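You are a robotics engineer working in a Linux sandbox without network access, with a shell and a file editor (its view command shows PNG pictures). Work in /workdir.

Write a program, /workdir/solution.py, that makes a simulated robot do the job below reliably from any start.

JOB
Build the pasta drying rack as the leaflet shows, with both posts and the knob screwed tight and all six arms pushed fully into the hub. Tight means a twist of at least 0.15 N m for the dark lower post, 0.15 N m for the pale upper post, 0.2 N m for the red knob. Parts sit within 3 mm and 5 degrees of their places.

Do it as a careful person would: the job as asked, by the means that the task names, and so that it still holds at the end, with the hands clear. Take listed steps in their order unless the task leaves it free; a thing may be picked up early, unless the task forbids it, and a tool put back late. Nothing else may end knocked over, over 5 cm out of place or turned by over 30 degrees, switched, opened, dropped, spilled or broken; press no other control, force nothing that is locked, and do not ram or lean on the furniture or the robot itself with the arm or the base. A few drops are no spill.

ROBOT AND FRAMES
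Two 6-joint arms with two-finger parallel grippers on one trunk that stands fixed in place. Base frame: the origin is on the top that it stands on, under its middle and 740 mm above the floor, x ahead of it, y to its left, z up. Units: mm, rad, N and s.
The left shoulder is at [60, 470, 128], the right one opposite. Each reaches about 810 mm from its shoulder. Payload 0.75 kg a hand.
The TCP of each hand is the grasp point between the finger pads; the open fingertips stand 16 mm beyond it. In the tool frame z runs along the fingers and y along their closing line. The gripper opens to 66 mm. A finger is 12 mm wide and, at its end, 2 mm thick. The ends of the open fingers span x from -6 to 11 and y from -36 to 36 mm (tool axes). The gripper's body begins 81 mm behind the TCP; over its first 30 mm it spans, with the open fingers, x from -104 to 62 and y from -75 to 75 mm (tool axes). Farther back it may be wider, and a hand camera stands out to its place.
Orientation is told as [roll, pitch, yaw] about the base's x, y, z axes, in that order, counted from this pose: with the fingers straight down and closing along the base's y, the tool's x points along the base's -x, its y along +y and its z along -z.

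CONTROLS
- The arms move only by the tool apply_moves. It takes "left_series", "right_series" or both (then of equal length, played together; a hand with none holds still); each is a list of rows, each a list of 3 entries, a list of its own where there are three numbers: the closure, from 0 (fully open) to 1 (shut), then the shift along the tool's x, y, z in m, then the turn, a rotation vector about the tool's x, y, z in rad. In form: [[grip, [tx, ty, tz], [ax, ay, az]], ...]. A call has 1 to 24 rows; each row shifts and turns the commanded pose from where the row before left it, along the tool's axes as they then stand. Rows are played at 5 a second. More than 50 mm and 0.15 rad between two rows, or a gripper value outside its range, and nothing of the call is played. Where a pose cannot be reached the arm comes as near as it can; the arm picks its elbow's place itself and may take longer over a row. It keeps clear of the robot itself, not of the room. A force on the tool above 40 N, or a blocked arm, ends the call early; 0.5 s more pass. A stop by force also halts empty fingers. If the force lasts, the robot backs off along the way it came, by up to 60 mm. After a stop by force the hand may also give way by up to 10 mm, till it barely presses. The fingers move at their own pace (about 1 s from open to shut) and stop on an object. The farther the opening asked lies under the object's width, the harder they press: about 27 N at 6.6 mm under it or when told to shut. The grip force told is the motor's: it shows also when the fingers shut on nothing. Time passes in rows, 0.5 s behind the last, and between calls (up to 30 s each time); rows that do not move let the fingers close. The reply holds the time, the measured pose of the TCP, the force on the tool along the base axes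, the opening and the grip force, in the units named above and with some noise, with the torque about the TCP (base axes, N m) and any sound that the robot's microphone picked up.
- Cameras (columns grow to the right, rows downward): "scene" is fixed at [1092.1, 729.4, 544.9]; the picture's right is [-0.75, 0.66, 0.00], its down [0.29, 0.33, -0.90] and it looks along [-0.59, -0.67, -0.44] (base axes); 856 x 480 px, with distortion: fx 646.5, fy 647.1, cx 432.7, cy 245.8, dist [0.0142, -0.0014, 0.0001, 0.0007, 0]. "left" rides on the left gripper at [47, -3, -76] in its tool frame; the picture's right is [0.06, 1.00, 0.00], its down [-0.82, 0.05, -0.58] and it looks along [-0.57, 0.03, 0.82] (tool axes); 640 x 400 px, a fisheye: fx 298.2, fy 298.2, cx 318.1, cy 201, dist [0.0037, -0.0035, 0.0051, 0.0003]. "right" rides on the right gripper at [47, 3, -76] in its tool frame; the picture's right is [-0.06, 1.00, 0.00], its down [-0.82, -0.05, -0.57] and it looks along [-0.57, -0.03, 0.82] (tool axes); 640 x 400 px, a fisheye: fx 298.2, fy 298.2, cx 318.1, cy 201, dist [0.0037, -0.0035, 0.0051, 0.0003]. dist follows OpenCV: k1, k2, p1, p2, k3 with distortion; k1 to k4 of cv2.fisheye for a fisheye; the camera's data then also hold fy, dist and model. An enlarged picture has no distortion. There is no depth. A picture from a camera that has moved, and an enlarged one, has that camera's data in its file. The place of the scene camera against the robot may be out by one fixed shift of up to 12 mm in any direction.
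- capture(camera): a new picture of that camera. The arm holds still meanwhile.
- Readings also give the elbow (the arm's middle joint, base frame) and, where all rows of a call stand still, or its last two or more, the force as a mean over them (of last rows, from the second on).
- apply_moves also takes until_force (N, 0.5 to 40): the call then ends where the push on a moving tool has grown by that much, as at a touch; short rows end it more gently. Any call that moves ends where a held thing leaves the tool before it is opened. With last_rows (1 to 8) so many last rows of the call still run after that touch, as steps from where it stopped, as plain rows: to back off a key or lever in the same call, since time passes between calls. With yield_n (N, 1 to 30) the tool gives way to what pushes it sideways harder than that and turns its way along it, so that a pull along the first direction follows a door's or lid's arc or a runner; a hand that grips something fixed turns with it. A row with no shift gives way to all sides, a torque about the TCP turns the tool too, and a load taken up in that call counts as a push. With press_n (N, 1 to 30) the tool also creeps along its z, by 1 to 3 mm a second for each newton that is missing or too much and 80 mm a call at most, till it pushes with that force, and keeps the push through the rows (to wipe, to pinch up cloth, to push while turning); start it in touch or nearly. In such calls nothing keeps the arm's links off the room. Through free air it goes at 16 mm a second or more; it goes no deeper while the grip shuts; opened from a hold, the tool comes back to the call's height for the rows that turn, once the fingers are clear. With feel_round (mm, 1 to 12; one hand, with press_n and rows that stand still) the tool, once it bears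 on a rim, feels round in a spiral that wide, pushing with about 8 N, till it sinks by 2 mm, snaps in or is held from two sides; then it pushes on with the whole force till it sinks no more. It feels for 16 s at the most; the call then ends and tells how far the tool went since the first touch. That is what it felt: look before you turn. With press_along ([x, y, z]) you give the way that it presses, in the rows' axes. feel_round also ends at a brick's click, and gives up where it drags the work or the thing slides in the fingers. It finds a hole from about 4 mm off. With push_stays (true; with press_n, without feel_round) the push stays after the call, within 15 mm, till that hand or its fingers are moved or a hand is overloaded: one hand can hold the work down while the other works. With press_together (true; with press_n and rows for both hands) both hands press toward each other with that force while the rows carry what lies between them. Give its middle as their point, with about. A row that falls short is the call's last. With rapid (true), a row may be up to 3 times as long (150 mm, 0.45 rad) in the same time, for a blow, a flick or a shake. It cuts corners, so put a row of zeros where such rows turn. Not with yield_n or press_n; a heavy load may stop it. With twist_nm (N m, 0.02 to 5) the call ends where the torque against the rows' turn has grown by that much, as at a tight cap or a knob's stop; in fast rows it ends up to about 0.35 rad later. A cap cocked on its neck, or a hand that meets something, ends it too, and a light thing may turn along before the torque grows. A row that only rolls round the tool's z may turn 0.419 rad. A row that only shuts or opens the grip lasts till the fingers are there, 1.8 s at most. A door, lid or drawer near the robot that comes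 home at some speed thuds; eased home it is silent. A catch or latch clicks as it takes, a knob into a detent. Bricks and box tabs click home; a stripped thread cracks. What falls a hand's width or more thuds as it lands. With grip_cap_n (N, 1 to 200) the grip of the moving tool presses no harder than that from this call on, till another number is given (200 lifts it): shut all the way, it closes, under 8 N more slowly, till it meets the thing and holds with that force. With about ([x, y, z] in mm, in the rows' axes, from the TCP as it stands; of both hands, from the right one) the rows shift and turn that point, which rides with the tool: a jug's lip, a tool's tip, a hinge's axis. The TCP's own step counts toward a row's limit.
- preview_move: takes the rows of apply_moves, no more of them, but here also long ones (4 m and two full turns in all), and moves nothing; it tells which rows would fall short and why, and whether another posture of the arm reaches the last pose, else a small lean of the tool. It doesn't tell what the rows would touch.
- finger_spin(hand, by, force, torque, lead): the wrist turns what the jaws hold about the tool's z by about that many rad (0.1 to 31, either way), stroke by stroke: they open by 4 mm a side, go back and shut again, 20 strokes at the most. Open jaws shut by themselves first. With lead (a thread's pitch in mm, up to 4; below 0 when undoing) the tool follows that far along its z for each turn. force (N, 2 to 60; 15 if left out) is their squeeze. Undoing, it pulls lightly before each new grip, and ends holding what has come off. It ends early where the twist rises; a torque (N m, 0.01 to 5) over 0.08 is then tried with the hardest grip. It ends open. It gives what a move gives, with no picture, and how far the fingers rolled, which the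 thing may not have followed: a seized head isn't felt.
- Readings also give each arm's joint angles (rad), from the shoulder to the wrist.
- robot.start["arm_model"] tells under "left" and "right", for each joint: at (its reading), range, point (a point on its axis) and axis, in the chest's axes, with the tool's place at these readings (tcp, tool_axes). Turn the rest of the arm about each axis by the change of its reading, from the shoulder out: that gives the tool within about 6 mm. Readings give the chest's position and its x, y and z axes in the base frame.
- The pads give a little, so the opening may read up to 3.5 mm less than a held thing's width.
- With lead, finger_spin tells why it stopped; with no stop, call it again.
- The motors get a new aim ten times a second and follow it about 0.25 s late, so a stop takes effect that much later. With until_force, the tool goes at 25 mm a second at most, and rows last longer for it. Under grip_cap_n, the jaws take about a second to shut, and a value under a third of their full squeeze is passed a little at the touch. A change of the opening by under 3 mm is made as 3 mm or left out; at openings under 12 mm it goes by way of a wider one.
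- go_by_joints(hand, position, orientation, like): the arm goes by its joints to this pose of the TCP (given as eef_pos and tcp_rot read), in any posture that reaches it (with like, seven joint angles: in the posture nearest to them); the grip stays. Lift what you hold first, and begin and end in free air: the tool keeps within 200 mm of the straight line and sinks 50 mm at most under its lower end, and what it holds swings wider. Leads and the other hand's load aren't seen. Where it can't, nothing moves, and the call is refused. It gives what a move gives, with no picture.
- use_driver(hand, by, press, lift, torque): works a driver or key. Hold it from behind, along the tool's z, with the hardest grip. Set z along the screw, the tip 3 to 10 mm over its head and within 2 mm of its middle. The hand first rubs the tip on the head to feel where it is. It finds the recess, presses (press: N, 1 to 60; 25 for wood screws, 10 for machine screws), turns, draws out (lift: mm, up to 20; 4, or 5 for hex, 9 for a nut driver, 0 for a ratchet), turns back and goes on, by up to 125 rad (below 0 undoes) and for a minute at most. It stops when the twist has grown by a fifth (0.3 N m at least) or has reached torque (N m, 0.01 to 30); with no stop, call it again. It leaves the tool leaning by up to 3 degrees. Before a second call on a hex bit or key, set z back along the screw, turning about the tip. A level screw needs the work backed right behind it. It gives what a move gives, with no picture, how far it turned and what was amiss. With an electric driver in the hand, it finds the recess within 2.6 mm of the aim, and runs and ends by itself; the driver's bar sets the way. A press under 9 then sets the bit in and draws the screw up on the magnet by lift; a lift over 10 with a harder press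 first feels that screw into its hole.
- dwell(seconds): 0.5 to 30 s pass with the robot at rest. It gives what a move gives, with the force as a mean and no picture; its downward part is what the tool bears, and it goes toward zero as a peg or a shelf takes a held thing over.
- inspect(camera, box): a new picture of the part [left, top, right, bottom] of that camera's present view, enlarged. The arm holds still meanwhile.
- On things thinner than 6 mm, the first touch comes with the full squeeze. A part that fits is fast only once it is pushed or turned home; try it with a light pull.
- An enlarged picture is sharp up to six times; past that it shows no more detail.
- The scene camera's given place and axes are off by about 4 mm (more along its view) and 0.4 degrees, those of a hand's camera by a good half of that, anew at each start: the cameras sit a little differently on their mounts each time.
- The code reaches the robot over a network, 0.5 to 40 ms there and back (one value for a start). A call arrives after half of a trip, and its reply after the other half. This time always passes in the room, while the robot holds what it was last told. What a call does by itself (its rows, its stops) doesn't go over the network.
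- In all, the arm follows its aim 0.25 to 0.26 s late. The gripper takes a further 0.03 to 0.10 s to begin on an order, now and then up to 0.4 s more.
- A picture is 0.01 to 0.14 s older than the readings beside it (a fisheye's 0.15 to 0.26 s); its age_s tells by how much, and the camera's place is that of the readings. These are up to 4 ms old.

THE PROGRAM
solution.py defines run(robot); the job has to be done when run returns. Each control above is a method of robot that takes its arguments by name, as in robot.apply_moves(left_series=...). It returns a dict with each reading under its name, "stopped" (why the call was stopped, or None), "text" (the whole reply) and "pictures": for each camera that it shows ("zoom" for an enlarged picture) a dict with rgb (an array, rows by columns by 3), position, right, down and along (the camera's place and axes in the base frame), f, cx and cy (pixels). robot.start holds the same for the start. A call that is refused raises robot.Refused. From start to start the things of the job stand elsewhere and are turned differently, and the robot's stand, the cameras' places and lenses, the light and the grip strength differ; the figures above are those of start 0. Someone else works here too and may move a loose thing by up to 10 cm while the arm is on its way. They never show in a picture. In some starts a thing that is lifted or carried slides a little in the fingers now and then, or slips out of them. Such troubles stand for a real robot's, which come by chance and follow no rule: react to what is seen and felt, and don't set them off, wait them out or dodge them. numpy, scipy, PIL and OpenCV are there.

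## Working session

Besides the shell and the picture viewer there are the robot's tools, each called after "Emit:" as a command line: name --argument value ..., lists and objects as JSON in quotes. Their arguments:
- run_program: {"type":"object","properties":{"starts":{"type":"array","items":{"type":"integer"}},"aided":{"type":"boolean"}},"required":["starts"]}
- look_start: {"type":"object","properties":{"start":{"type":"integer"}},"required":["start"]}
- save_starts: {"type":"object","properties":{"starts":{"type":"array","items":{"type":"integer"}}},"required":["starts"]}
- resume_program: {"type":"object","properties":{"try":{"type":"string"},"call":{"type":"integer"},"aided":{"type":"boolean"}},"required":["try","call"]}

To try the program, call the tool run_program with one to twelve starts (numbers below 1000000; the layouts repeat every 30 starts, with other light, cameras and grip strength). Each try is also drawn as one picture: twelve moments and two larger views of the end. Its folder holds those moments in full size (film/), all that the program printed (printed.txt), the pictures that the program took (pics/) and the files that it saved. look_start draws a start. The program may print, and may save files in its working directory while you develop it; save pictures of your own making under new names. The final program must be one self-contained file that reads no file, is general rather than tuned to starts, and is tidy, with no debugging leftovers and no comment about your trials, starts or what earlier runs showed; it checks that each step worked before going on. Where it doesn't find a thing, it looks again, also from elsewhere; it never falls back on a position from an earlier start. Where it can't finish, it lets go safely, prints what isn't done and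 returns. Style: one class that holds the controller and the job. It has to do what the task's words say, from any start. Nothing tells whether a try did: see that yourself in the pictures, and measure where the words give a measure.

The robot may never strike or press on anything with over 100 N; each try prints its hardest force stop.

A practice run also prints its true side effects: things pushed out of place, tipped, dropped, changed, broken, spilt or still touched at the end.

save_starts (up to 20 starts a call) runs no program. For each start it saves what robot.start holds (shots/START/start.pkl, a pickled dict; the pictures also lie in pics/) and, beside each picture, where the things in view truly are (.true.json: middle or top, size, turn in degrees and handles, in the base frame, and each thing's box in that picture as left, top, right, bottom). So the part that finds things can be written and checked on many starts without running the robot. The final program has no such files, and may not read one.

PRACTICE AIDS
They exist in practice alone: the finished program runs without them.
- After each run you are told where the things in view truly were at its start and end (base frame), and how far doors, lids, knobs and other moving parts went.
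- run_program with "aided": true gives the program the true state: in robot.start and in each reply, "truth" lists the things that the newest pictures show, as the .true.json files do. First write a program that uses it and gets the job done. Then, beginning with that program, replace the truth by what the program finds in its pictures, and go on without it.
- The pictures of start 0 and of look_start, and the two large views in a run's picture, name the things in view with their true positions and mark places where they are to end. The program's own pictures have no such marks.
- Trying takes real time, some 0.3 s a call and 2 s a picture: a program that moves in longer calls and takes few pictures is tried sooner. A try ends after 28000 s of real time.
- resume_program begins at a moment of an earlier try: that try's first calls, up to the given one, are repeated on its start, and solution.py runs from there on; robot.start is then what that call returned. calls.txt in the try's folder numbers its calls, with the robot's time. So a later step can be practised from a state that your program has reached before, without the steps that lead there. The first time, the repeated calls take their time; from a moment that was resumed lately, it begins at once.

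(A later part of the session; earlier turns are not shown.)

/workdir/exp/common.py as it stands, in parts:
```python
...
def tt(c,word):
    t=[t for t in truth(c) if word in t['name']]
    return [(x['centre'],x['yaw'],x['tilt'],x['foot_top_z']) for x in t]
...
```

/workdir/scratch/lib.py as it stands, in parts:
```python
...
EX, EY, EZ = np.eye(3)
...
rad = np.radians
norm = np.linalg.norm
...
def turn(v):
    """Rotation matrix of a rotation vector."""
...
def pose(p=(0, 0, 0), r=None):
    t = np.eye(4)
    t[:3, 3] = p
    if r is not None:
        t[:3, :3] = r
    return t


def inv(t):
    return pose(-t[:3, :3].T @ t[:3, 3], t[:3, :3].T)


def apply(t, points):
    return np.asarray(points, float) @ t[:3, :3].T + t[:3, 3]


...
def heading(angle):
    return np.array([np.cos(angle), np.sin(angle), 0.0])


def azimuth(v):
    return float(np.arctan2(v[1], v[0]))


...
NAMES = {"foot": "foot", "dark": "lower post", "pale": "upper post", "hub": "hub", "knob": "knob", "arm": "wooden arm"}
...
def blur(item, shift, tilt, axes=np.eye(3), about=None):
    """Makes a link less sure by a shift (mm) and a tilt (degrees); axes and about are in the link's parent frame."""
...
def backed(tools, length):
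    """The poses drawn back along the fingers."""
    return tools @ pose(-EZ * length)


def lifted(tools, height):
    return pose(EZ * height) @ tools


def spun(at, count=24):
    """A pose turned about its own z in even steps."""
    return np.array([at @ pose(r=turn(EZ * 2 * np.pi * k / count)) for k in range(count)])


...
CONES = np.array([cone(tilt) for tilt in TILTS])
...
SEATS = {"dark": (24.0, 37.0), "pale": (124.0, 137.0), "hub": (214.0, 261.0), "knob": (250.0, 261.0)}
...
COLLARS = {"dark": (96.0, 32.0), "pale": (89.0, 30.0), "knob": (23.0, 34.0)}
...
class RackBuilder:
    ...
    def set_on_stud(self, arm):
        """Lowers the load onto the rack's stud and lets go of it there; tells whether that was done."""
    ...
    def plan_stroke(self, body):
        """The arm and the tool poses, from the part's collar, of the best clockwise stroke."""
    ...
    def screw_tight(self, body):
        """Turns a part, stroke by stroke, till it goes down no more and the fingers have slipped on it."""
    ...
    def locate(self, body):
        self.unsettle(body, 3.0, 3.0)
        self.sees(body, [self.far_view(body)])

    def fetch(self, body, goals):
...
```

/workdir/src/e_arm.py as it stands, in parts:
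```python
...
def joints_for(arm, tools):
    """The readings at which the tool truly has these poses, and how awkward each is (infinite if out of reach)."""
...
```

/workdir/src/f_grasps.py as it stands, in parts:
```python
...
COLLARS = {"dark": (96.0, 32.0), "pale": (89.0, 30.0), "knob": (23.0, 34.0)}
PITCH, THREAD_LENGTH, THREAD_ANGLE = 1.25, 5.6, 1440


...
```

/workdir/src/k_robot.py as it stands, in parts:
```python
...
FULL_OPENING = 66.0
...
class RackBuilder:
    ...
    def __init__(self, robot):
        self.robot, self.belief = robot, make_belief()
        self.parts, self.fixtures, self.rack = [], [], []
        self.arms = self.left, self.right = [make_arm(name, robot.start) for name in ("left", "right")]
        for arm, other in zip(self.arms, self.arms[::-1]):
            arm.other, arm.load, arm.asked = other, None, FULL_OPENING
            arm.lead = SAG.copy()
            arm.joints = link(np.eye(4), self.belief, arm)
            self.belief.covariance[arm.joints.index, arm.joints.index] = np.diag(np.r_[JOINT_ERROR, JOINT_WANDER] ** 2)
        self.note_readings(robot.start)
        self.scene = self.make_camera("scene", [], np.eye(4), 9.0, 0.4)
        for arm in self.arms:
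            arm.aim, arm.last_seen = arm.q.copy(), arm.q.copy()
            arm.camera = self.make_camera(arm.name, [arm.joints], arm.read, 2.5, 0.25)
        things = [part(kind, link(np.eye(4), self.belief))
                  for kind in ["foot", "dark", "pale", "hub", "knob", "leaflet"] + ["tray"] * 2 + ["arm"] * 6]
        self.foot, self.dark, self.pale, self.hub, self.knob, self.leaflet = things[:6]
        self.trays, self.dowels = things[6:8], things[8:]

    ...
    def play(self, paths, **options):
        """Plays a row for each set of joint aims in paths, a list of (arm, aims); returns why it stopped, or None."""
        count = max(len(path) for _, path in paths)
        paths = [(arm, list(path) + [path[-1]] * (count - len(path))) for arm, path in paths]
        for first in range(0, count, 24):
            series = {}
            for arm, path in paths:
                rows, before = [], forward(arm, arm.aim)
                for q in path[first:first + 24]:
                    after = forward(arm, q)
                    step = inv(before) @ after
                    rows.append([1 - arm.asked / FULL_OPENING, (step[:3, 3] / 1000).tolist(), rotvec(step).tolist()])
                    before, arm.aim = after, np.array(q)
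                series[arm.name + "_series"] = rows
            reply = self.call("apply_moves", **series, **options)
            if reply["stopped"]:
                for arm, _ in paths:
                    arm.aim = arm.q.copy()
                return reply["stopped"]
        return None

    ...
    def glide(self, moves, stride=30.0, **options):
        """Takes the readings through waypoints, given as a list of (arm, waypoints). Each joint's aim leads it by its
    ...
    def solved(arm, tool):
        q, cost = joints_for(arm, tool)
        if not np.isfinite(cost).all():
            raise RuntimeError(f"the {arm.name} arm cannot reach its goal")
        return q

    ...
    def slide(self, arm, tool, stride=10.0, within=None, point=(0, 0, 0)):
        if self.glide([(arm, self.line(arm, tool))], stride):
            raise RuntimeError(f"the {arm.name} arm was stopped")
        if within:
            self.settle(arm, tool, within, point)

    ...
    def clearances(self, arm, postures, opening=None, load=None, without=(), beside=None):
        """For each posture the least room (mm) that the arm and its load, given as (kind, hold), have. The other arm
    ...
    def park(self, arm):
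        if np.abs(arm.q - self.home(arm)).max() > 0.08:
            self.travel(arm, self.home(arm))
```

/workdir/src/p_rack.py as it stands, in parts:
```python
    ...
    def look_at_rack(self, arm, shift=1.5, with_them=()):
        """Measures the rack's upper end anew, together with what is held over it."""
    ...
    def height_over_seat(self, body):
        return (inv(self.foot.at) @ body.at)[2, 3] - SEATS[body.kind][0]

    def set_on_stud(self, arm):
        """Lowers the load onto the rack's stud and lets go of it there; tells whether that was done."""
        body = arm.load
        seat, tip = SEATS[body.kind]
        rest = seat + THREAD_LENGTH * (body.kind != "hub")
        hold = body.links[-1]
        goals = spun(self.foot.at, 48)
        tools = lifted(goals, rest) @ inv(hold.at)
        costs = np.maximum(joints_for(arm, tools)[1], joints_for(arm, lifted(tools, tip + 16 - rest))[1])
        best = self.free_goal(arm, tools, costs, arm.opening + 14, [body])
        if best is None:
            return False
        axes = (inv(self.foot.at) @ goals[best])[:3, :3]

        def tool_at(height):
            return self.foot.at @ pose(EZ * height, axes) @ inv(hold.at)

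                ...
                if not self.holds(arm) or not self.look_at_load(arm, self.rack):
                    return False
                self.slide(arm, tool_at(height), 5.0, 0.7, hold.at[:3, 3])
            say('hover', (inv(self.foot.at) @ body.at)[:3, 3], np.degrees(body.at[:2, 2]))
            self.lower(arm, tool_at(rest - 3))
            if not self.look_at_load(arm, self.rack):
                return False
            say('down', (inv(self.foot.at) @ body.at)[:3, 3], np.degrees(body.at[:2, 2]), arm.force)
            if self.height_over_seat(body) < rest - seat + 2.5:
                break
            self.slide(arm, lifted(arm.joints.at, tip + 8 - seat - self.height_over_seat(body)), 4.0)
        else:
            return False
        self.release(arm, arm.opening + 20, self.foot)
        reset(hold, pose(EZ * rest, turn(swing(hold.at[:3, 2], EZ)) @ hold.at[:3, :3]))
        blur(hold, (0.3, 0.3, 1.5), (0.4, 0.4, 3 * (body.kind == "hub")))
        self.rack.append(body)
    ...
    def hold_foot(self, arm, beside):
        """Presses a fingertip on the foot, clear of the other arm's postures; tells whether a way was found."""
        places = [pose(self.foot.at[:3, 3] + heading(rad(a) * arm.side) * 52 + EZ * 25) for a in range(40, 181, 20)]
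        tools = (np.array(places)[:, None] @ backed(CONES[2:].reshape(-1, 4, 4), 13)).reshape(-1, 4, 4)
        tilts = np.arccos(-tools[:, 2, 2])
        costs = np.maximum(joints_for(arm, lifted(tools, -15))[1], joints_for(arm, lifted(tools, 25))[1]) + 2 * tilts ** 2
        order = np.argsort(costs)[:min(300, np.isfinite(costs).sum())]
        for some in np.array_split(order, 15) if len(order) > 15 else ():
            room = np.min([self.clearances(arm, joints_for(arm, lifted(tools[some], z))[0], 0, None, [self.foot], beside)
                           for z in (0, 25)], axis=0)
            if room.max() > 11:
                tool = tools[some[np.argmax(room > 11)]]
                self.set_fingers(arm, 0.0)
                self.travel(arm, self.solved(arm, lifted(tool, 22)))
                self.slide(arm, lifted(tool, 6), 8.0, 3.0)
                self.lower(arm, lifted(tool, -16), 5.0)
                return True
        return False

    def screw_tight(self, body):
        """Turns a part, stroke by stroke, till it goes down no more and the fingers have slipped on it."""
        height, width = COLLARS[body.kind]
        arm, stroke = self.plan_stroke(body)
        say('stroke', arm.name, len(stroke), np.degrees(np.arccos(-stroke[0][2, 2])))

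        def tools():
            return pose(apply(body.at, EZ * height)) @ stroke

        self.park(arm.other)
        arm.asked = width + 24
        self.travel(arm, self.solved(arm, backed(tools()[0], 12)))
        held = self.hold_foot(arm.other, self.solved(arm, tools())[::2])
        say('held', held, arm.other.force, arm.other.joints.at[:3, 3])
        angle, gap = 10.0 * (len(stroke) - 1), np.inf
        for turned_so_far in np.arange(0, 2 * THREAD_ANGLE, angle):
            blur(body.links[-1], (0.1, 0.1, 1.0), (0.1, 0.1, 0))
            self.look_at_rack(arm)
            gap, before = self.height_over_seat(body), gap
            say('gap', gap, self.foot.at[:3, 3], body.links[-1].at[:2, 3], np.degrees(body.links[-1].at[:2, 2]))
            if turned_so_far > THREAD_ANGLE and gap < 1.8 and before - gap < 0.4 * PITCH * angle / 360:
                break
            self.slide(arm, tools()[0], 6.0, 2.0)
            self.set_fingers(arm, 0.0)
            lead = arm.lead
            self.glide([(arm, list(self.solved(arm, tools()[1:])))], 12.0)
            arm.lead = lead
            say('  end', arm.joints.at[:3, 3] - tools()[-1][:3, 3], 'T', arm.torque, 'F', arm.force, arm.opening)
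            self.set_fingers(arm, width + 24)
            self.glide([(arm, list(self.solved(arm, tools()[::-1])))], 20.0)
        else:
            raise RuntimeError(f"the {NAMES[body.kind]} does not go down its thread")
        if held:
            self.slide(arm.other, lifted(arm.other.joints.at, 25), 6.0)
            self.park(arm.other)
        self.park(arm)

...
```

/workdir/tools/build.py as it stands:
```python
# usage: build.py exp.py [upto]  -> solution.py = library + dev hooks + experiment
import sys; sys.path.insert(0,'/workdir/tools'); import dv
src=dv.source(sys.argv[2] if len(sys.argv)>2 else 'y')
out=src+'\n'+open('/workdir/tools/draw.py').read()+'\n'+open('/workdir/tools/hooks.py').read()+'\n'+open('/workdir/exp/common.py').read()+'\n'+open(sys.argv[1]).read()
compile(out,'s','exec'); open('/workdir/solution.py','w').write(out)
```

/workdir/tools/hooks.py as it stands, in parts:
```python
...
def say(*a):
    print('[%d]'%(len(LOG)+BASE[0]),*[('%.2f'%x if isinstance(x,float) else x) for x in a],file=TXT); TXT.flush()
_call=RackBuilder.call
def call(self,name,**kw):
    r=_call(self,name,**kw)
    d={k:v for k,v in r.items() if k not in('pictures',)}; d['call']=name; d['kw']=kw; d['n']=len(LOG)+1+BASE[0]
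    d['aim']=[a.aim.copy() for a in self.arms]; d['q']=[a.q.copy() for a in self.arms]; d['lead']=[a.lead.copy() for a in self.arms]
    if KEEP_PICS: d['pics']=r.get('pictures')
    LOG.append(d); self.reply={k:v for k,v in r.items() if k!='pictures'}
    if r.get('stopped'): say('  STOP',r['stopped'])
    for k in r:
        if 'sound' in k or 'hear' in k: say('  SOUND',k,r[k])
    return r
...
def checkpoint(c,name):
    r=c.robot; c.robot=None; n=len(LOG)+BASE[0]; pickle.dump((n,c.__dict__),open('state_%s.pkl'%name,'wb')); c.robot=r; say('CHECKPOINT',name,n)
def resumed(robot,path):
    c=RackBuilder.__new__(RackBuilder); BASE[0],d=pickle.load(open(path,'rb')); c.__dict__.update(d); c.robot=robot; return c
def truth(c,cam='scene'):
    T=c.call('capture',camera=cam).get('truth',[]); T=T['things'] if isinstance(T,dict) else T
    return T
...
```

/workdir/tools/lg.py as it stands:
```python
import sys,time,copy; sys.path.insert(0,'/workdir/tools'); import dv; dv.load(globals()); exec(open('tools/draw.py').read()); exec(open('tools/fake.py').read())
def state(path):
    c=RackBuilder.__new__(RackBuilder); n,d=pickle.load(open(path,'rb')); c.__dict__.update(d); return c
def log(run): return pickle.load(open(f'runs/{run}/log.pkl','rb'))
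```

```bash
cd /workdir && cat > exp/e15.py <<'EOF'
OVERLAY=True
def main(robot):
    c=resumed(robot,'/workdir/runs/017_start0/state_dark.pkl')
    for b in (c.pale,c.hub,c.knob):
        c.locate(b); a=c.fetch(b,spun(lifted(c.foot.at,SEATS[b.kind][0]+6))); say(c.set_on_stud(a)); say(tt(c,b.kind),tt(c,'foot')); checkpoint(c,b.kind+'_set')
        if b is not c.hub: c.screw_tight(b); say(tt(c,b.kind),tt(c,'foot')); checkpoint(c,b.kind)
        else: c.park(a)
EOF
python3 tools/build.py exp/e15.py; tail -3 runs/017_start0/calls.txt; grep -n CHECK runs/017_start0/log.txt
```

```text
244 446.2 s apply_moves
245 447.4 s apply_moves
246 449.7 s apply_moves
45:[232] CHECKPOINT dark 232
```

Emit:
resume_program --try "017_start0" --call 232 --aided true

```text
start 0: the program ran to its end; ended at 1107 s after 420 calls; force stops 0; side effects: secapastas foot is still touched; picture: runs/019_start0/film.png
truly, at the start (base frame, mm): marble foot middle [563.0, 69.0, 19.0], turned -149.0 degrees; six-sided hub middle [469.0, -221.0, 23.0], turned 98.0 degrees; wooden arm middle [521.0, 338.0, 23.0], turned 90.0 degrees; wooden arm middle [556.0, -254.0, 23.0], turned 98.0 degrees; wooden arm middle [571.0, 338.0, 23.0], turned 90.0 degrees; wooden arm middle [605.0, -247.0, 23.0], turned 98.0 degrees; wooden arm middle [621.0, 338.0, 23.0], turned 90.0 degrees; wooden arm middle [655.0, -240.0, 23.0], turned 98.0 degrees; dark lower post middle [478.0, -321.0, 62.0], turned 98.0 degrees; pale upper post middle [407.0, 370.0, 20.0], turned -91.0 degrees; red knob middle [353.0, 332.0, 17.0], turned -30.0 degrees; pasta drying rack leaflet middle [218.0, 25.0, 133.0], turned 93.0 degrees; blue parts tray middle [524.0, 338.0, 12.0], turned 90.0 degrees
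truly, at the end (base frame, mm): marble foot middle [438.0, 57.0, 19.0], turned 70.0 degrees; six-sided hub middle [438.0, 57.0, 232.0], turned 178.0 degrees; wooden arm middle [521.0, 338.0, 23.0], turned 90.0 degrees; wooden arm middle [555.0, -255.0, 23.0], turned 98.0 degrees; wooden arm middle [571.0, 338.0, 23.0], turned 90.0 degrees; wooden arm middle [605.0, -248.0, 23.0], turned 98.0 degrees; wooden arm middle [621.0, 338.0, 23.0], turned 90.0 degrees; wooden arm middle [654.0, -241.0, 23.0], turned 98.0 degrees; dark lower post middle [438.0, 57.0, 81.0], turned 91.0 degrees; pale upper post middle [438.0, 57.0, 193.0], turned 9.0 degrees; red knob middle [438.0, 57.0, 274.0], turned 49.0 degrees; pasta drying rack leaflet middle [217.0, 31.0, 133.0], turned 92.0 degrees; blue parts tray middle [559.0, -254.0, 12.0], turned 98.0 degrees; blue parts tray middle [525.0, 338.0, 12.0], turned 90.0 degrees
 / count) for i in range(count)])))
                ~~~~~~~~~~~^^^^^^^^^^^^^^^^^^^^^^^^^^^^^^^^^^^^^^^^^^^^^^^^^^^^^^^^^^^^^^^^^^^^^^^^^^^^
  File "solution.py", line 1153, in solved
    raise RuntimeError(f"the {arm.name} arm cannot reach its goal")
RuntimeError: the left arm cannot reach its goal
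```

```bash
cd /workdir && cut -c1-230 runs/019_start0/log.txt | grep -v '  look' | head -120
```

```text
[233] grasp left 0.92 12 24.00 55.00 [93.93  0.   65.67] [ 0.56 -0.   -0.83]
[261] hover [ -0.32  -0.41 139.96] [-0.25 -0.08]
[264] down [  0.78   1.38 130.46] [-0.06 -0.25] [ 2.  -4.4  3.8]
[266] True
[268] [([447.0, 0.0, 198.0], 158.0, 0, [129.0, 266.0])] [([447.0, 0.0, 19.0], -155.0, 0, [0.0, 37.0])]
[268] CHECKPOINT pale_set 268
[268] stroke left 10 32.00
[269] held False [ 1.3  0.3 -0.6] [ 288.5  -515.36  257.25]
[271] gap 5.94 [443.89   2.72  -0.69] [-0.01  0.03] [-0.03  0.14]
[275]   end [0.04 0.17 0.22] T [-0.28  0.    0.15] F [-16.   11.8  -5.5] 26.30
[279] gap 5.61 [443.77   2.68  -0.69] [-0.01  0.03] [-0.02  0.19]
[283]   end [1.11 2.03 0.5 ] T [-0.37 -0.17  0.04] F [-17.   15.6  -7.2] 28.10
[287] gap 5.51 [443.7    2.72  -0.7 ] [0.11 0.13] [-0.01  0.17]
[291]   end [ 0.5   0.36 -1.23] T [-0.11 -0.02 -0.01] F [-5.4  4.2 -0.5] 26.30
[295] gap 5.13 [443.54   2.44  -0.72] [0.15 0.17] [-0.03  0.19]
[299]   end [ 1.84 -0.09 -0.54] T [ 0.28  0.12 -0.04] F [ 16.4 -12.2  10. ] 28.10
[303] gap 4.84 [443.37   2.27  -0.72] [0.2  0.19] [-0.02  0.22]
[306]   end [2.99 1.43 2.34] T [-0.25 -0.17  0.19] F [-16.6  14.7  -4.5] 28.50
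[310] gap 4.61 [444.77   2.    -0.72] [0.23 0.2 ] [0.02 0.25]
[313]   end [2.39 1.07 2.51] T [0.12 0.17 0.  ] F [-3.7  3.7  0. ] 28.50
[317] gap 4.16 [444.72   1.42  -0.74] [0.24 0.21] [-0.    0.27]
[326]   end [ 1.   -0.52 -0.49] T [ 0.   -0.03 -0.01] F [ 13.9 -11.    7.3] 26.30
[330] gap 3.96 [444.5    1.37  -0.74] [0.25 0.21] [0.04 0.26]
[334]   end [1.51 1.28 0.86] T [ 0.04 -0.06  0.08] F [-0.7  1.2  0.1] 28.10
[338] gap 3.80 [444.7    1.74  -0.74] [0.26 0.22] [0.05 0.25]
[343]   end [ 1.88 -0.4   0.59] T [ 0.06 -0.01  0.03] F [ 9.3 -6.3  5.3] 28.10
[347] gap 3.44 [444.6    1.54  -0.74] [0.27 0.23] [0.04 0.28]
[352]   end [2.   0.49 0.26] T [ 0.29  0.26 -0.14] F [ 14.8 -10.8  10.4] 28.10
[356] gap 3.20 [444.62   1.6   -0.74] [0.28 0.3 ] [0.05 0.24]
[361]   end [ 1.64 -0.35 -2.62] T [ 0.21  0.07 -0.01] F [ 12.9 -11.    8.8] 26.30
[365] gap 2.90 [444.57   1.6   -0.74] [0.31 0.31] [0.05 0.25]
[368]   end [ 0.95  0.82 -1.48] T [-0.27 -0.32  0.19] F [-18.8  14.6  -7.8] 26.30
[372] gap 2.45 [444.25   1.14  -0.75] [0.34 0.32] [0.06 0.28]
[377]   end [ 1.77  0.1  -1.88] T [ 0.05  0.22 -0.1 ] F [-6.1  6.5 -0.5] 26.30
[381] gap 2.33 [444.42   1.42  -0.74] [0.34 0.33] [0.08 0.28]
[385]   end [1.57 1.5  1.87] T [-0.37 -0.14  0.16] F [-16.9  15.6  -7.1] 28.50
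[389] gap 2.01 [444.43   1.46  -0.74] [0.34 0.32] [0.08 0.29]
[395]   end [1.44 1.08 4.12] T [-0.38 -0.2   0.13] F [-16.8  14.8  -5.5] 28.10
[399] gap 1.72 [444.4    1.46  -0.75] [0.37 0.33] [0.07 0.27]
[402]   end [1.71 0.32 3.71] T [0.14 0.08 0.06] F [ 6.2 -4.6  6.9] 28.10
[406] gap 1.44 [444.21   1.3   -0.75] [0.42 0.36] [0.08 0.28]
[412]   end [ 0.59 -0.83 -2.05] T [0.22 0.12 0.18] F [ 8.  -6.4  6.1] 25.20
[416] gap 1.24 [443.83   9.05  -0.76] [0.44 0.4 ] [0.04 0.29]
[422]   end [-1.53 -0.48 -2.91] T [0.12 0.35 0.01] F [-0.8  0.7  1.2] 24.80
[426] gap 0.82 [441.48  19.47  -0.78] [0.45 0.45] [0.08 0.33]
[430]   end [-4.36 -0.97 -0.78] T [-0.2   0.07  0.15] F [-18.4  14.4  -7.3] 24.80
[434] gap 0.69 [436.72  31.36  -0.78] [0.42 0.5 ] [0.12 0.36]
[439]   end [-2.3   0.15 -1.32] T [0.09 0.13 0.03] F [ 0.7 -0.8  0.4] 24.40
[443] gap 0.32 [434.11  43.74  -0.78] [0.4  0.55] [0.14 0.36]
[447]   end [-2.43  0.36 -1.54] T [-0.29 -0.06  0.04] F [-13.4   9.   -3.2] 24.80
[451] gap 0.37 [431.75  56.27  -0.78] [0.39 0.61] [0.18 0.34]
[455] [([437.0, 56.0, 193.0], 9.0, 0, [124.0, 261.0])] [([437.0, 56.0, 19.0], 70.0, 0, [0.0, 37.0])]
[455] CHECKPOINT pale 455
[456] grasp right 2.18 30 54.00 45.00 [-20.69  -0.    34.69] [ 0.69  0.   -0.72]
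[496] hover [  0.41  -1.28 264.26] [-0.35  0.16]
[500] down [  0.09   1.23 215.66] [-0.64 -0.55] [-3.8 -4.7 -3.9]
[502] True
[504] [([437.0, 56.0, 232.0], -180.0, 0, [214.0, 250.0])] [([437.0, 56.0, 19.0], 70.0, 0, [0.0, 37.0])]
[504] CHECKPOINT hub_set 504
[506] grasp left 1.01 34 58.00 35.00 [16.19  0.   18.84] [-0.57  0.   -0.82]
[535] hover [ -0.37  -0.43 264.18] [-0.04  0.19]
[540] down [  0.58  -0.42 260.93] [-9.47  4.18] [ 5.9 -6.5  6.7]
[556] hover [ -0.3    0.08 263.88] [-0.24 -0.03]
[559] down [  0.01  -0.08 258.56] [-0.32  0.26] [ 13.5 -13.1  15.1]
[580] hover [ -0.21  -0.9  267.59] [-0.5   0.46]
[583] down [ -0.49  -0.05 258.46] [-0.43  0.15] [-1.9  1.3 -1.5]
[602] hover [ -0.35   0.3  266.61] [-0.27  0.07]
[605] down [ -0.21  -0.25 258.43] [-0.31  0.15] [ 7.9 -8.   7.6]
[606] False
[608] [([437.0, 57.0, 282.0], 50.0, 1, [265.0, 299.0])] [([438.0, 57.0, 19.0], 70.0, 0, [0.0, 37.0])]
[608] CHECKPOINT knob_set 608
[608] stroke left 13 40.00
[614] held True [ 6.2  3.9 13.2] [415.93  10.6   37.58]
[616] gap 35.73 [435.98  61.21  -0.53] [14.95  1.5 ] [-24.55  -3.88]
[622]   end [-2.68 -7.55 -6.35] T [ 0.28  0.1  -0.12] F [ 9.5 -6.8  8.1] 0.00
[627] gap 52.44 [436.    61.36  -0.52] [14.97  1.49] [-24.55  -3.88]
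[634]   end [-2.64 -7.54 -6.34] T [-0.13 -0.2   0.21] F [-18.7  14.1 -15.1] 0.00
[639] gap 79.62 [435.97  61.44  -0.51] [14.99  1.46] [-24.56  -3.88]
[647]   end [-2.69 -7.5  -6.3 ] T [-0.21 -0.11  0.11] F [-8.3  6.3 -9.1] 0.00
[652] gap 103.63 [436.04  61.39  -0.48] [14.99  1.47] [-24.57  -3.88]
[652] Traceback (most recent call last):
  File "solution.py", line 1821, in run
    try: main(robot)
         ~~~~^^^^^^^
  File "solution.py", line 1862, in main
    if b is not c.hub: c.screw_tight(b); say(tt(c,b.kind),tt(c,'foot')); checkpoint(c,b.kind)
                       ~~~~~~~~~~~~~^^^
  File "solution.py", line 1727, in screw_tight
    self.slide(arm, tools()[0], 6.0, 2.0)
    ~~~~~~~~~~^^^^^^^^^^^^^^^^^^^^^^^^^^^
  File "solution.py", line 1167, in slide
    if self.glide([(arm, self.line(arm, tool))], stride):
                         ~~~~~~~~~^^^^^^^^^^^
  File "solution.py", line 1160, in line
    return list(self.solved(arm, np.array([blend(start, tool, (i + 1) / count) for i in range(count)])))
                ~~~~~~~~~~~^^^^^^^^^^^^^^^^^^^^^^^^^^^^^^^^^^^^^^^^^^^^^^^^^^^^^^^^^^^^^^^^^^^^^^^^^^^^
  File "solution.py", line 1153, in solved
    raise RuntimeError(f"the {arm.name} arm cannot reach its goal")
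RuntimeError: the left arm cannot reach its goal

[652] real 886.09
```

View /workdir/runs/019_start0/film.png

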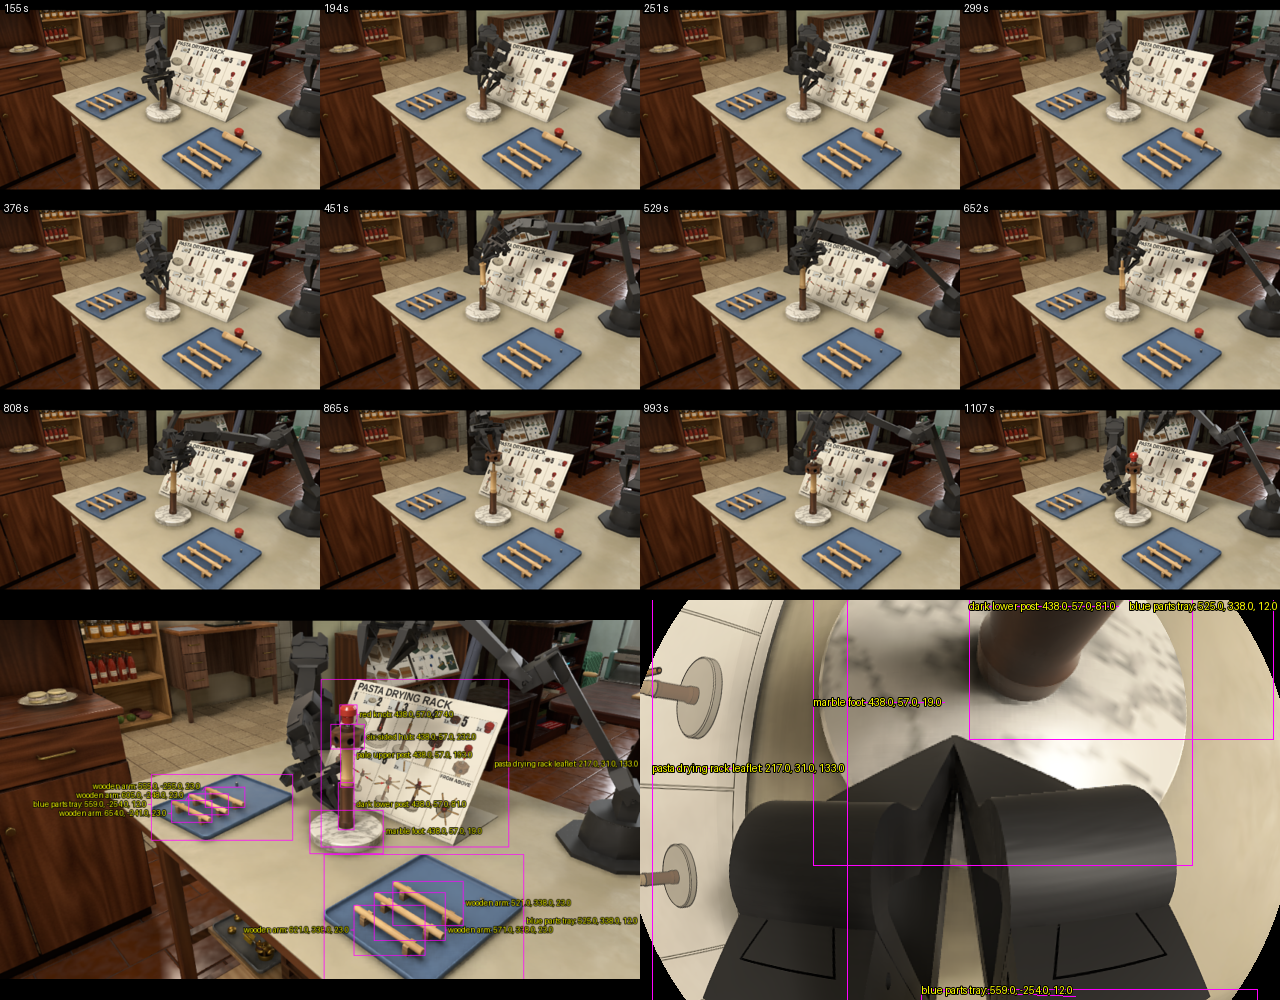

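```bash
cd /workdir
for d in runs/014_start*; do echo $d $(stat -c '%y' $d/calls.txt | cut -c12-19) $(grep real $d/log.txt); done; tail -2 runs/019_start0/calls.txt; head -3 runs/019_start0/calls.txt; awk '{print $4}' runs/019_start0/calls.txt | sort | uniq -c; sed -n '/\[504\] CHECK/,/\[608\] CHECK/p' runs/019_start0/log.txt | cut -c1-250
```

```text
runs/014_start0 00:00:00 [30] real 49.42
runs/014_start10 00:00:00 [30] real 46.76
runs/014_start13 00:00:00 [30] real 47.78
runs/014_start16 00:00:00 [30] real 48.49
runs/014_start18 00:00:00 [30] real 48.78
runs/014_start4 00:00:00 [30] real 48.86
runs/014_start5 00:00:00 [30] real 47.55
runs/014_start8 00:00:00 [30] real 47.14
651 1107.0 s inspect
652 1107.2 s inspect
1 0.8 s go_by_joints
2 0.8 s inspect
3 4.1 s apply_moves
    473 apply_moves
     21 capture
      2 go_by_joints
    156 inspect
[504] CHECKPOINT hub_set 504
[506]   look 0.1s knob+[[170/203]][-1.1  0.4 -0.1] tool 0.1 0.3
[506] grasp left 1.01 34 58.00 35.00 [16.19  0.   18.84] [-0.57  0.   -0.82]
[508]   look 0.1s knob+[[293/390]][ 1.3 -0.1  0. ] tool 0.5 0.0
[511]   look 0.1s knob+[[267/382]][-0.1  0.2  0. ] tool 0.1 0.0
[519]   look 0.2s knob+[[307/376]/[80/114]][-1.1 -0.4  0.6] tool 0.9 0.0
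[523]   look 0.4s knob+[[294/377]/[116/149]] foot-[[0/0]/[0/0]] dark-[[0/0]/[0/0]] pale-[[6/11]/[0/2]] hub+[[238/238]/[236/246]] tool 1.0 0.1
[528]   look 0.4s knob+[[319/375]/[111/145]] foot-[[0/0]/[0/0]] dark-[[0/0]/[0/0]] pale-[[6/12]/[0/2]] hub+[[235/235]/[256/270]] tool 0.4 0.0
[535] hover [ -0.37  -0.43 264.18] [-0.04  0.19]
[538]   look 0.7s knob-[[91/305]/[33/113]] foot-[[0/0]/[0/0]] dark-[[0/0]/[0/0]] pale-[[1/2]/[1/2]] hub+[[188/232]/[219/265]] tool 0.3 0.0
[540]   look 0.5s knob+[[326/379]/[90/128]] foot-[[0/0]/[0/0]] dark-[[0/0]/[0/0]] pale-[[1/7]/[0/2]] hub+[[204/243]/[237/284]] tool 0.4 0.0
[540] down [  0.58  -0.42 260.93] [-9.47  4.18] [ 5.9 -6.5  6.7]
[543]   look 0.4s knob+[[321/369]/[89/130]] foot-[[0/0]/[0/0]] dark-[[0/0]/[0/0]] pale-[[3/10]/[0/2]] hub+[[205/240]/[223/254]] tool 0.2 0.0
[550]   look 0.4s knob+[[311/373]/[83/112]] foot-[[0/0]/[0/0]] dark-[[0/0]/[0/0]] pale-[[3/11]/[1/2]] hub+[[224/233]/[223/246]] tool 0.4 0.0
[556] hover [ -0.3    0.08 263.88] [-0.24 -0.03]
[559]   look 0.4s knob+[[322/371]/[83/109]] foot-[[0/0]/[0/0]] dark-[[0/0]/[0/0]] pale-[[0/2]/[0/2]] hub+[[226/233]/[248/276]] tool 0.3 0.0
[559] down [  0.01  -0.08 258.56] [-0.32  0.26] [ 13.5 -13.1  15.1]
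[562]   look 0.4s knob+[[308/377]/[73/103]] foot-[[0/0]/[0/0]] dark-[[0/0]/[0/0]] pale-[[4/12]/[0/2]] hub+[[230/231]/[225/239]] tool 0.3 0.0
[572]   look 0.4s knob+[[302/370]/[71/99]] foot-[[0/0]/[0/0]] dark-[[0/0]/[0/0]] pale-[[4/11]/[0/2]] hub+[[230/235]/[253/262]] tool 0.4 0.0
[580] hover [ -0.21  -0.9  267.59] [-0.5   0.46]
[583]   look 0.4s knob+[[333/378]/[71/97]] foot-[[0/0]/[0/0]] dark-[[0/0]/[0/0]] pale-[[0/0]/[0/2]] hub+[[149/205]/[226/267]] tool 0.4 0.0
[583] down [ -0.49  -0.05 258.46] [-0.43  0.15] [-1.9  1.3 -1.5]
[586]   look 0.4s knob+[[326/372]/[66/99]] foot-[[0/0]/[0/0]] dark-[[0/0]/[0/0]] pale-[[0/4]/[0/2]] hub+[[152/231]/[235/256]] tool 0.4 0.0
[594]   look 0.4s knob+[[321/374]/[70/101]] foot-[[0/0]/[0/0]] dark-[[0/0]/[0/0]] pale-[[3/10]/[2/3]] hub+[[166/224]/[222/248]] tool 0.4 0.0
[602] hover [ -0.35   0.3  266.61] [-0.27  0.07]
[605]   look 0.4s knob+[[330/370]/[73/99]] foot-[[0/0]/[0/0]] dark-[[0/0]/[0/0]] pale-[[0/1]/[0/2]] hub+[[158/190]/[243/264]] tool 0.4 0.0
[605] down [ -0.21  -0.25 258.43] [-0.31  0.15] [ 7.9 -8.   7.6]
[606] False
[608] [([437.0, 57.0, 282.0], 50.0, 1, [265.0, 299.0])] [([438.0, 57.0, 19.0], 70.0, 0, [0.0, 37.0])]
[608] CHECKPOINT knob_set 608
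```

```bash
cd /workdir && cat > scratch/h1.py <<'EOF'
exec(open('tools/lg.py').read())
np.set_printoptions(precision=1,suppress=True,linewidth=200)
c=state('runs/019_start0/state_pale_set.pkl'); self=c; body=c.pale
t=time.time(); arm,stroke=c.plan_stroke(body); print(arm.name,len(stroke),time.time()-t)
tools_=pose(apply(body.at,EZ*COLLARS['pale'][0]))@stroke
beside=c.solved(arm,tools_)[::2]
print([np.degrees(azimuth(-t[:3,2])).round() for t in tools_]); print([t[:3,0].round(2) for t in tools_[::3]])
arm=arm.other
places=[pose(self.foot.at[:3,3]+heading(rad(a)*arm.side)*52+EZ*25) for a in range(40,181,20)]
tools=(np.array(places)[:,None]@backed(CONES[2:].reshape(-1,4,4),13)).reshape(-1,4,4)
tilts=np.arccos(-tools[:,2,2])
costs=np.maximum(joints_for(arm,lifted(tools,-15))[1],joints_for(arm,lifted(tools,25))[1])+2*tilts**2
print(np.isfinite(costs).sum(), len(costs))
order=np.argsort(costs)[:np.isfinite(costs).sum()]
room=np.min([self.clearances(arm,joints_for(arm,lifted(tools[order],z))[0],0,None,[self.foot],beside) for z in (0,25)],axis=0)
print(np.flatnonzero(room>11)[:20], room.max())
for i in np.flatnonzero(room>11)[:10]: t=tools[order[i]]; print(i,costs[order[i]].round(2),room[i].round(),t[:3,3]-c.foot.at[:3,3],np.degrees(tilts[order[i]]),t[:3,2].round(2),t[:3,0].round(2))
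EOF
python3 scratch/h1.py
```

```text
left 10 0.15787601470947266
[np.float64(170.0), np.float64(160.0), np.float64(150.0), np.float64(140.0), np.float64(130.0), np.float64(120.0), np.float64(110.0), np.float64(100.0), np.float64(90.0), np.float64(80.0)]
[array([-0.8,  0.1, -0.5]), array([-0.7,  0.6, -0.5]), array([-0.3,  0.8, -0.5]), array([ 0.1,  0.8, -0.5])]
1250 3456
[313 316 370 375 392 395 418 444 461 483 493 503 509 518 555 557 608 637 640 655] 21.716810189874934
313 1.05 13.0 [-24.1 -55.9  37. ] 32.0 [-0.1  0.5 -0.8] [-0.1  0.8  0.5]
316 1.06 11.0 [ -7.1 -62.1  37. ] 32.0 [-0.1  0.5 -0.8] [-0.1  0.8  0.5]
370 1.14 15.0 [-26.  -56.1  37. ] 32.0 [-0.   0.5 -0.8] [-0.   0.8  0.5]
375 1.15 14.0 [ 26.  -56.1  37. ] 32.0 [-0.   0.5 -0.8] [-0.   0.8  0.5]
392 1.17 13.0 [ -3.5 -60.8  37. ] 32.0 [-0.3  0.5 -0.8] [-0.4  0.7  0.5]
395 1.18 11.0 [ 27.9 -55.9  37. ] 32.0 [-0.1  0.5 -0.8] [-0.1  0.8  0.5]
418 1.21 11.0 [ 24.1 -55.9  37. ] 32.0 [ 0.1  0.5 -0.8] [0.1 0.8 0.5]
444 1.26 15.0 [-10.9 -62.1  37. ] 32.0 [ 0.1  0.5 -0.8] [0.1 0.8 0.5]
461 1.31 19.0 [-27.9 -55.9  37. ] 32.0 [ 0.1  0.5 -0.8] [0.1 0.8 0.5]
483 1.35 13.0 [-41.7 -44.3  37. ] 32.0 [ 0.1  0.5 -0.8] [0.1 0.8 0.5]
```

```bash
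cd /workdir && python3 - <<'EOF'
import re
def sub(path,a,b,n=1):
    s=open(path).read(); assert s.count(a)>=1,(path,a); open(path,'w').write(s.replace(a,b) if n==0 else s.replace(a,b,n))
sub('src/f_grasps.py','''PITCH, THREAD_LENGTH, THREAD_ANGLE = 1.25, 5.6, 1440
''','''# How far over its seat a part comes to rest before it is screwed down.
THREADS = {"dark": 5.6, "pale": 5.6, "hub": 0.0, "knob": 8.1}
PITCH = 1.25


def seat_poses(kind):
    """The poses, in the foot's frame, in which a part may be set on the rack. The hub's holes face the two hands."""
    angles = [30 + 60 * k + off for k in range(6) for off in (-6, 0, 6)] if kind == "hub" else np.arange(0, 360, 7.5)
    return np.array([pose(EZ * (SEATS[kind][0] + THREADS[kind]), turn(EZ * rad(a))) for a in angles])
''')
sub('src/k_robot.py','''        count = max(len(path) for _, path in paths)
''','''        if any(arm.asked != arm.sent and np.any(path[0] != arm.aim) for arm, path in paths):
            paths = [(arm, [arm.aim, *path]) for arm, path in paths]
        count = max(len(path) for _, path in paths)
''')
sub('src/k_robot.py','''                series[arm.name + "_series"] = rows
''','''                series[arm.name + "_series"], arm.sent = rows, arm.asked
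''')
sub('src/k_robot.py','arm.other, arm.load, arm.asked = other, None, FULL_OPENING','arm.other, arm.load, arm.asked, arm.sent = other, None, FULL_OPENING, FULL_OPENING')
sub('src/k_robot.py','''        """Plays a row for each set of joint aims in paths, a list of (arm, aims); returns why it stopped, or None."""''','''        """Plays a row for each set of joint aims in paths, a list of (arm, aims), once the fingers have the opening
        asked of them; returns why it stopped, or None."""''')
sub('src/p_rack.py','''        rest = seat + THREAD_LENGTH * (body.kind != "hub")
        hold = body.links[-1]
        goals = spun(self.foot.at, 48)
        tools = lifted(goals, rest) @ inv(hold.at)
''','''        rest, hold = seat + THREADS[body.kind], body.links[-1]
        goals = self.foot.at @ seat_poses(body.kind)
        tools = goals @ inv(hold.at)
''')
sub('src/p_rack.py','''            if self.height_over_seat(body) < rest - seat + 2.5:''','''            if self.height_over_seat(body) < rest - seat + min(2.5, (tip - rest) / 2):''')
sub('src/p_rack.py','''        costs = np.maximum(joints_for(arm, lifted(tools, -15))[1], joints_for(arm, lifted(tools, 25))[1]) + 2 * tilts ** 2
        order = np.argsort(costs)[:min(300, np.isfinite(costs).sum())]
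        for some in np.array_split(order, 15) if len(order) > 15 else ():''','''        apart = norm((backed(tools, 110) - self.foot.at)[:, :2, 3], axis=1)
        costs = np.maximum(joints_for(arm, lifted(tools, -15))[1], joints_for(arm, lifted(tools, 25))[1])
        costs += tilts ** 2 + 8 * np.exp(-apart / 50)
        order = np.argsort(costs)[:np.isfinite(costs).sum()]
        for some in (order[first:first + 20] for first in range(0, len(order), 20)):''')
s=open('src/p_rack.py').read()
a=s.index('        angle, gap = 10.0 * (len(stroke) - 1), np.inf'); b=s.index('        if held:\n')
s=s[:a]+'''        advance, gap, futile = PITCH * (len(stroke) - 1) / 36, THREADS[body.kind], 0
        for _ in range(int(THREADS[body.kind] / advance) + 8):
            count = int(np.clip((gap - 1) / advance, 1, 3)) if held else 1
            for _ in range(count):
                self.turn_once(arm, tools(), width + 24)
            blur(body.links[-1], (0.1, 0.1, 2.0), (0.1, 0.1, 0))
            self.look_at_rack(arm)
            gap, before = self.height_over_seat(body), gap
            say('gap', count, gap, self.foot.at[:3, 3], body.links[-1].at[:2, 3], np.degrees(body.links[-1].at[:2, 2]))
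            futile = futile + 1 if gap < 1.5 and before - gap < 0.5 * advance * count else 0
            if futile == 2:
                break
        else:
            raise RuntimeError(f"the {NAMES[body.kind]} does not go down its thread")
'''+s[b:]
s=s.replace('''    def screw_tight(self, body):''','''    def turn_once(self, arm, tools, opening):
        """Grips at the first of the tool poses, goes through the others, lets go and returns."""
        if norm((arm.joints.at - tools[0])[:3, 3]) > 2.2:
            self.slide(arm, tools[0], 6.0, 2.2)
        lead, arm.asked = arm.lead, 0.0
        self.glide([(arm, list(self.solved(arm, tools[1:])))], 13.0)
        say('  end', arm.joints.at[:3, 3] - tools[-1][:3, 3], 'T', arm.torque, 'F', arm.force, arm.opening)
        arm.lead, arm.asked = lead, opening
        self.glide([(arm, list(self.solved(arm, tools[::-1])))], 20.0)

    def screw_tight(self, body):''')
s=s.replace('''        say('held', held, arm.other.force, arm.other.joints.at[:3, 3])
''','''        say('held', held, arm.other.force, arm.other.joints.at[:3, 3])
        self.look_at_rack(arm)
''')
open('src/p_rack.py','w').write(s)
sub('tools/hooks.py','''    r=_call(self,name,**kw)
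''','''    t0=time.time(); r=_call(self,name,**kw); t0=time.time()-t0
''')
sub('tools/hooks.py',"d['call']=name;","d['call']=name; d['real']=t0;")
sub('tools/hooks.py',"c.__dict__.update(d); c.robot=robot; return c","c.__dict__.update(d); c.robot=robot\n    for a in c.arms: a.sent=a.asked\n    return c")
EOF
cat > exp/e16.py <<'EOF'
OVERLAY=True
def main(robot):
    c=resumed(robot,'/workdir/runs/019_start0/state_pale_set.pkl')
    c.screw_tight(c.pale); say(tt(c,'pale'),tt(c,'foot')); checkpoint(c,'pale')
    for b in (c.hub,c.knob):
        c.locate(b); a=c.fetch(b,c.foot.at@seat_poses(b.kind)); ok=c.set_on_stud(a); say(ok); say(tt(c,b.kind),tt(c,'foot')); checkpoint(c,b.kind+'_set')
        if not ok: return
        if b is not c.hub: c.screw_tight(b); say(tt(c,b.kind),tt(c,'hub'),tt(c,'foot')); checkpoint(c,b.kind)
        else: c.park(a)
EOF
python3 tools/build.py exp/e16.py
```

```text
(no output)
```

Emit:
resume_program --try "019_start0" --call 268 --aided true

```text
start 0: the program ran to its end; ended at 489 s after 12 calls; force stops 1, the hardest at 40 N; side effects: none; picture: runs/020_start0/film.png
truly, at the start (base frame, mm): marble foot middle [563.0, 69.0, 19.0], turned -149.0 degrees; six-sided hub middle [469.0, -221.0, 23.0], turned 98.0 degrees; wooden arm middle [521.0, 338.0, 23.0], turned 90.0 degrees; wooden arm middle [556.0, -254.0, 23.0], turned 98.0 degrees; wooden arm middle [571.0, 338.0, 23.0], turned 90.0 degrees; wooden arm middle [605.0, -247.0, 23.0], turned 98.0 degrees; wooden arm middle [621.0, 338.0, 23.0], turned 90.0 degrees; wooden arm middle [655.0, -240.0, 23.0], turned 98.0 degrees; dark lower post middle [478.0, -321.0, 62.0], turned 98.0 degrees; pale upper post middle [407.0, 370.0, 20.0],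 turned -91.0 degrees; red knob middle [353.0, 332.0, 17.0], turned -30.0 degrees; pasta drying rack leaflet middle [218.0, 25.0, 133.0], turned 93.0 degrees; blue parts tray middle [524.0, 338.0, 12.0], turned 90.0 degrees
truly, at the end (base frame, mm): marble foot middle [447.0, 0.0, 19.0], turned -155.0 degrees; six-sided hub middle [469.0, -222.0, 23.0], turned 98.0 degrees; wooden arm middle [521.0, 338.0, 23.0], turned 90.0 degrees; wooden arm middle [555.0, -255.0, 23.0], turned 98.0 degrees; wooden arm middle [571.0, 338.0, 23.0], turned 90.0 degrees; wooden arm middle [605.0, -248.0, 23.0], turned 98.0 degrees; wooden arm middle [621.0, 338.0, 23.0], turned 90.0 degrees; wooden arm middle [654.0, -241.0, 23.0], turned 98.0 degrees; dark lower post middle [447.0, 0.0, 81.0], turned -134.0 degrees; pale upper post middle [408.0, 400.0, 20.0], turned -175.0 degrees; red knob middle [353.0, 332.0, 17.0], turned -30.0 degrees; blue parts tray middle [559.0, -254.0, 12.0], turned 98.0 degrees; pasta drying rack leaflet middle [217.0, 31.0, 133.0], turned 92.0 degrees; blue parts tray middle [524.0, 338.0, 12.0], turned 90.0 degrees
~~~~~~~~^^^^^^^^^^^^^^^^^^^^^^^^^^
  File "solution.py", line 1720, in turn_once
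    self.slide(arm, tools[0], 6.0, 2.2)
    ~~~~~~~~~~^^^^^^^^^^^^^^^^^^^^^^^^^
  File "solution.py", line 1179, in slide
    raise RuntimeError(f"the {arm.name} arm was stopped")
RuntimeError: the left arm was stopped
```

```bash
cd /workdir; cut -c1-200 runs/020_start0/log.txt | grep -v '  look' | grep -v '  end' | head -120
```

```text
[268] stroke left 10 32.00
[277] held True [ 3.  -0.4 12.4] [440.23 -55.74  37.89]
[280]   STOP stopped in row 12 (left hand): the force on the tool passed its limit at 40 N (the readings are from after the stop); the commanded pose is now the measured one
[280] Traceback (most recent call last):
  File "solution.py", line 1842, in run
    try: main(robot)
         ~~~~^^^^^^^
  File "solution.py", line 1881, in main
    c.screw_tight(c.pale); say(tt(c,'pale'),tt(c,'foot')); checkpoint(c,'pale')
    ~~~~~~~~~~~~~^^^^^^^^
  File "solution.py", line 1746, in screw_tight
    self.turn_once(arm, tools(), width + 24)
    ~~~~~~~~~~~~~~^^^^^^^^^^^^^^^^^^^^^^^^^^
  File "solution.py", line 1720, in turn_once
    self.slide(arm, tools[0], 6.0, 2.2)
    ~~~~~~~~~~^^^^^^^^^^^^^^^^^^^^^^^^^
  File "solution.py", line 1179, in slide
    raise RuntimeError(f"the {arm.name} arm was stopped")
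RuntimeError: the left arm was stopped

[280] real 23.04
```

```bash
cd /workdir && sed -n '228,270p' runs/019_start0/calls.txt | tr '\n' ';'; echo; sed -n '228,282p' runs/020_start0/calls.txt | tr '\n' ';'; cut -c1-250 runs/020_start0/log.txt | head; ls runs/020_start0 runs/020_start0/film
```

```text
228 419.8 s inspect;229 425.6 s apply_moves;230 426.6 s apply_moves;231 426.6 s capture;232 426.6 s capture;233 426.7 s inspect;234 431.2 s apply_moves;235 431.2 s inspect;236 431.5 s capture;237 431.5 s inspect;238 433.9 s apply_moves;239 435.3 s apply_moves;240 435.3 s inspect;241 437.1 s apply_moves;242 438.4 s apply_moves;243 439.4 s apply_moves;244 442.1 s apply_moves;245 442.1 s inspect;246 442.3 s inspect;247 448.0 s apply_moves;248 450.8 s apply_moves;249 450.8 s inspect;250 450.9 s inspect;251 452.6 s apply_moves;252 453.9 s apply_moves;253 455.3 s apply_moves;254 456.6 s apply_moves;255 458.0 s apply_moves;256 459.3 s apply_moves;257 459.4 s inspect;258 459.5 s inspect;259 461.2 s apply_moves;260 462.5 s apply_moves;261 463.9 s apply_moves;262 466.2 s apply_moves;263 466.3 s inspect;264 466.4 s inspect;265 467.7 s apply_moves;266 469.6 s apply_moves;267 469.7 s capture;268 469.7 s capture;269 472.3 s apply_moves;270 473.1 s inspect;
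228 419.8 s inspect;229 425.6 s apply_moves;230 426.6 s apply_moves;231 426.6 s capture;232 426.6 s capture;233 426.7 s inspect;234 431.2 s apply_moves;235 431.2 s inspect;236 431.5 s capture;237 431.5 s inspect;238 433.9 s apply_moves;239 435.3 s apply_moves;240 435.3 s inspect;241 437.1 s apply_moves;242 438.4 s apply_moves;243 439.4 s apply_moves;244 442.1 s apply_moves;245 442.1 s inspect;246 442.3 s inspect;247 444.8 s apply_moves;248 447.5 s apply_moves;249 447.6 s inspect;250 447.7 s inspect;251 449.3 s apply_moves;252 450.7 s apply_moves;253 452.1 s apply_moves;254 453.4 s apply_moves;255 454.7 s apply_moves;256 456.1 s apply_moves;257 456.1 s inspect;258 456.2 s inspect;259 457.9 s apply_moves;260 459.3 s apply_moves;261 460.6 s apply_moves;262 463.0 s apply_moves;263 463.0 s inspect;264 463.2 s inspect;265 464.6 s apply_moves;266 466.6 s apply_moves;267 466.6 s capture;268 466.7 s capture;269 469.6 s apply_moves;270 471.2 s apply_moves;271 476.0 s apply_moves;272 477.6 s apply_moves;273 478.9 s apply_moves;274 480.4 s apply_moves;275 481.7 s apply_moves;276 483.1 s apply_moves;277 485.4 s apply_moves;278 485.5 s inspect;279 485.7 s inspect;280 488.7 s apply_moves;[268] stroke left 10 32.00
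[277] held True [ 3.  -0.4 12.4] [440.23 -55.74  37.89]
[278]   look 0.1s foot-[[0/0]][ 0. -0. -0.] dark-[[0/0]][ 0. -0. -0.] pale-[[0/0]][ 0. -0.  0.] tool 1.4 0.0
[279]   look 0.1s foot-[[0/0]][-0.3 -0.   0. ] dark-[[0/0]][-0.3 -0.   0. ] pale-[[0/0]][-0.3 -0.   0. ] tool 0.0 0.0
[280]   STOP stopped in row 12 (left hand): the force on the tool passed its limit at 40 N (the readings are from after the stop); the commanded pose is now the measured one
[280] Traceback (most recent call last):
  File "solution.py", line 1842, in run
    try: main(robot)
         ~~~~^^^^^^^
  File "solution.py", line 1881, in main
runs/020_start0:
calls.txt
film
film.png
log.pkl
log.txt
look_0278.jpg
look_0279.jpg
pics
printed.txt
solution.py

runs/020_start0/film:
00_427s.png
01_427s.png
02_449s.png
03_449s.png
04_449s.png
05_449s.png
06_467s.png
07_467s.png
08_467s.png
09_467s.png
10_489s.png
11_489s.png
```

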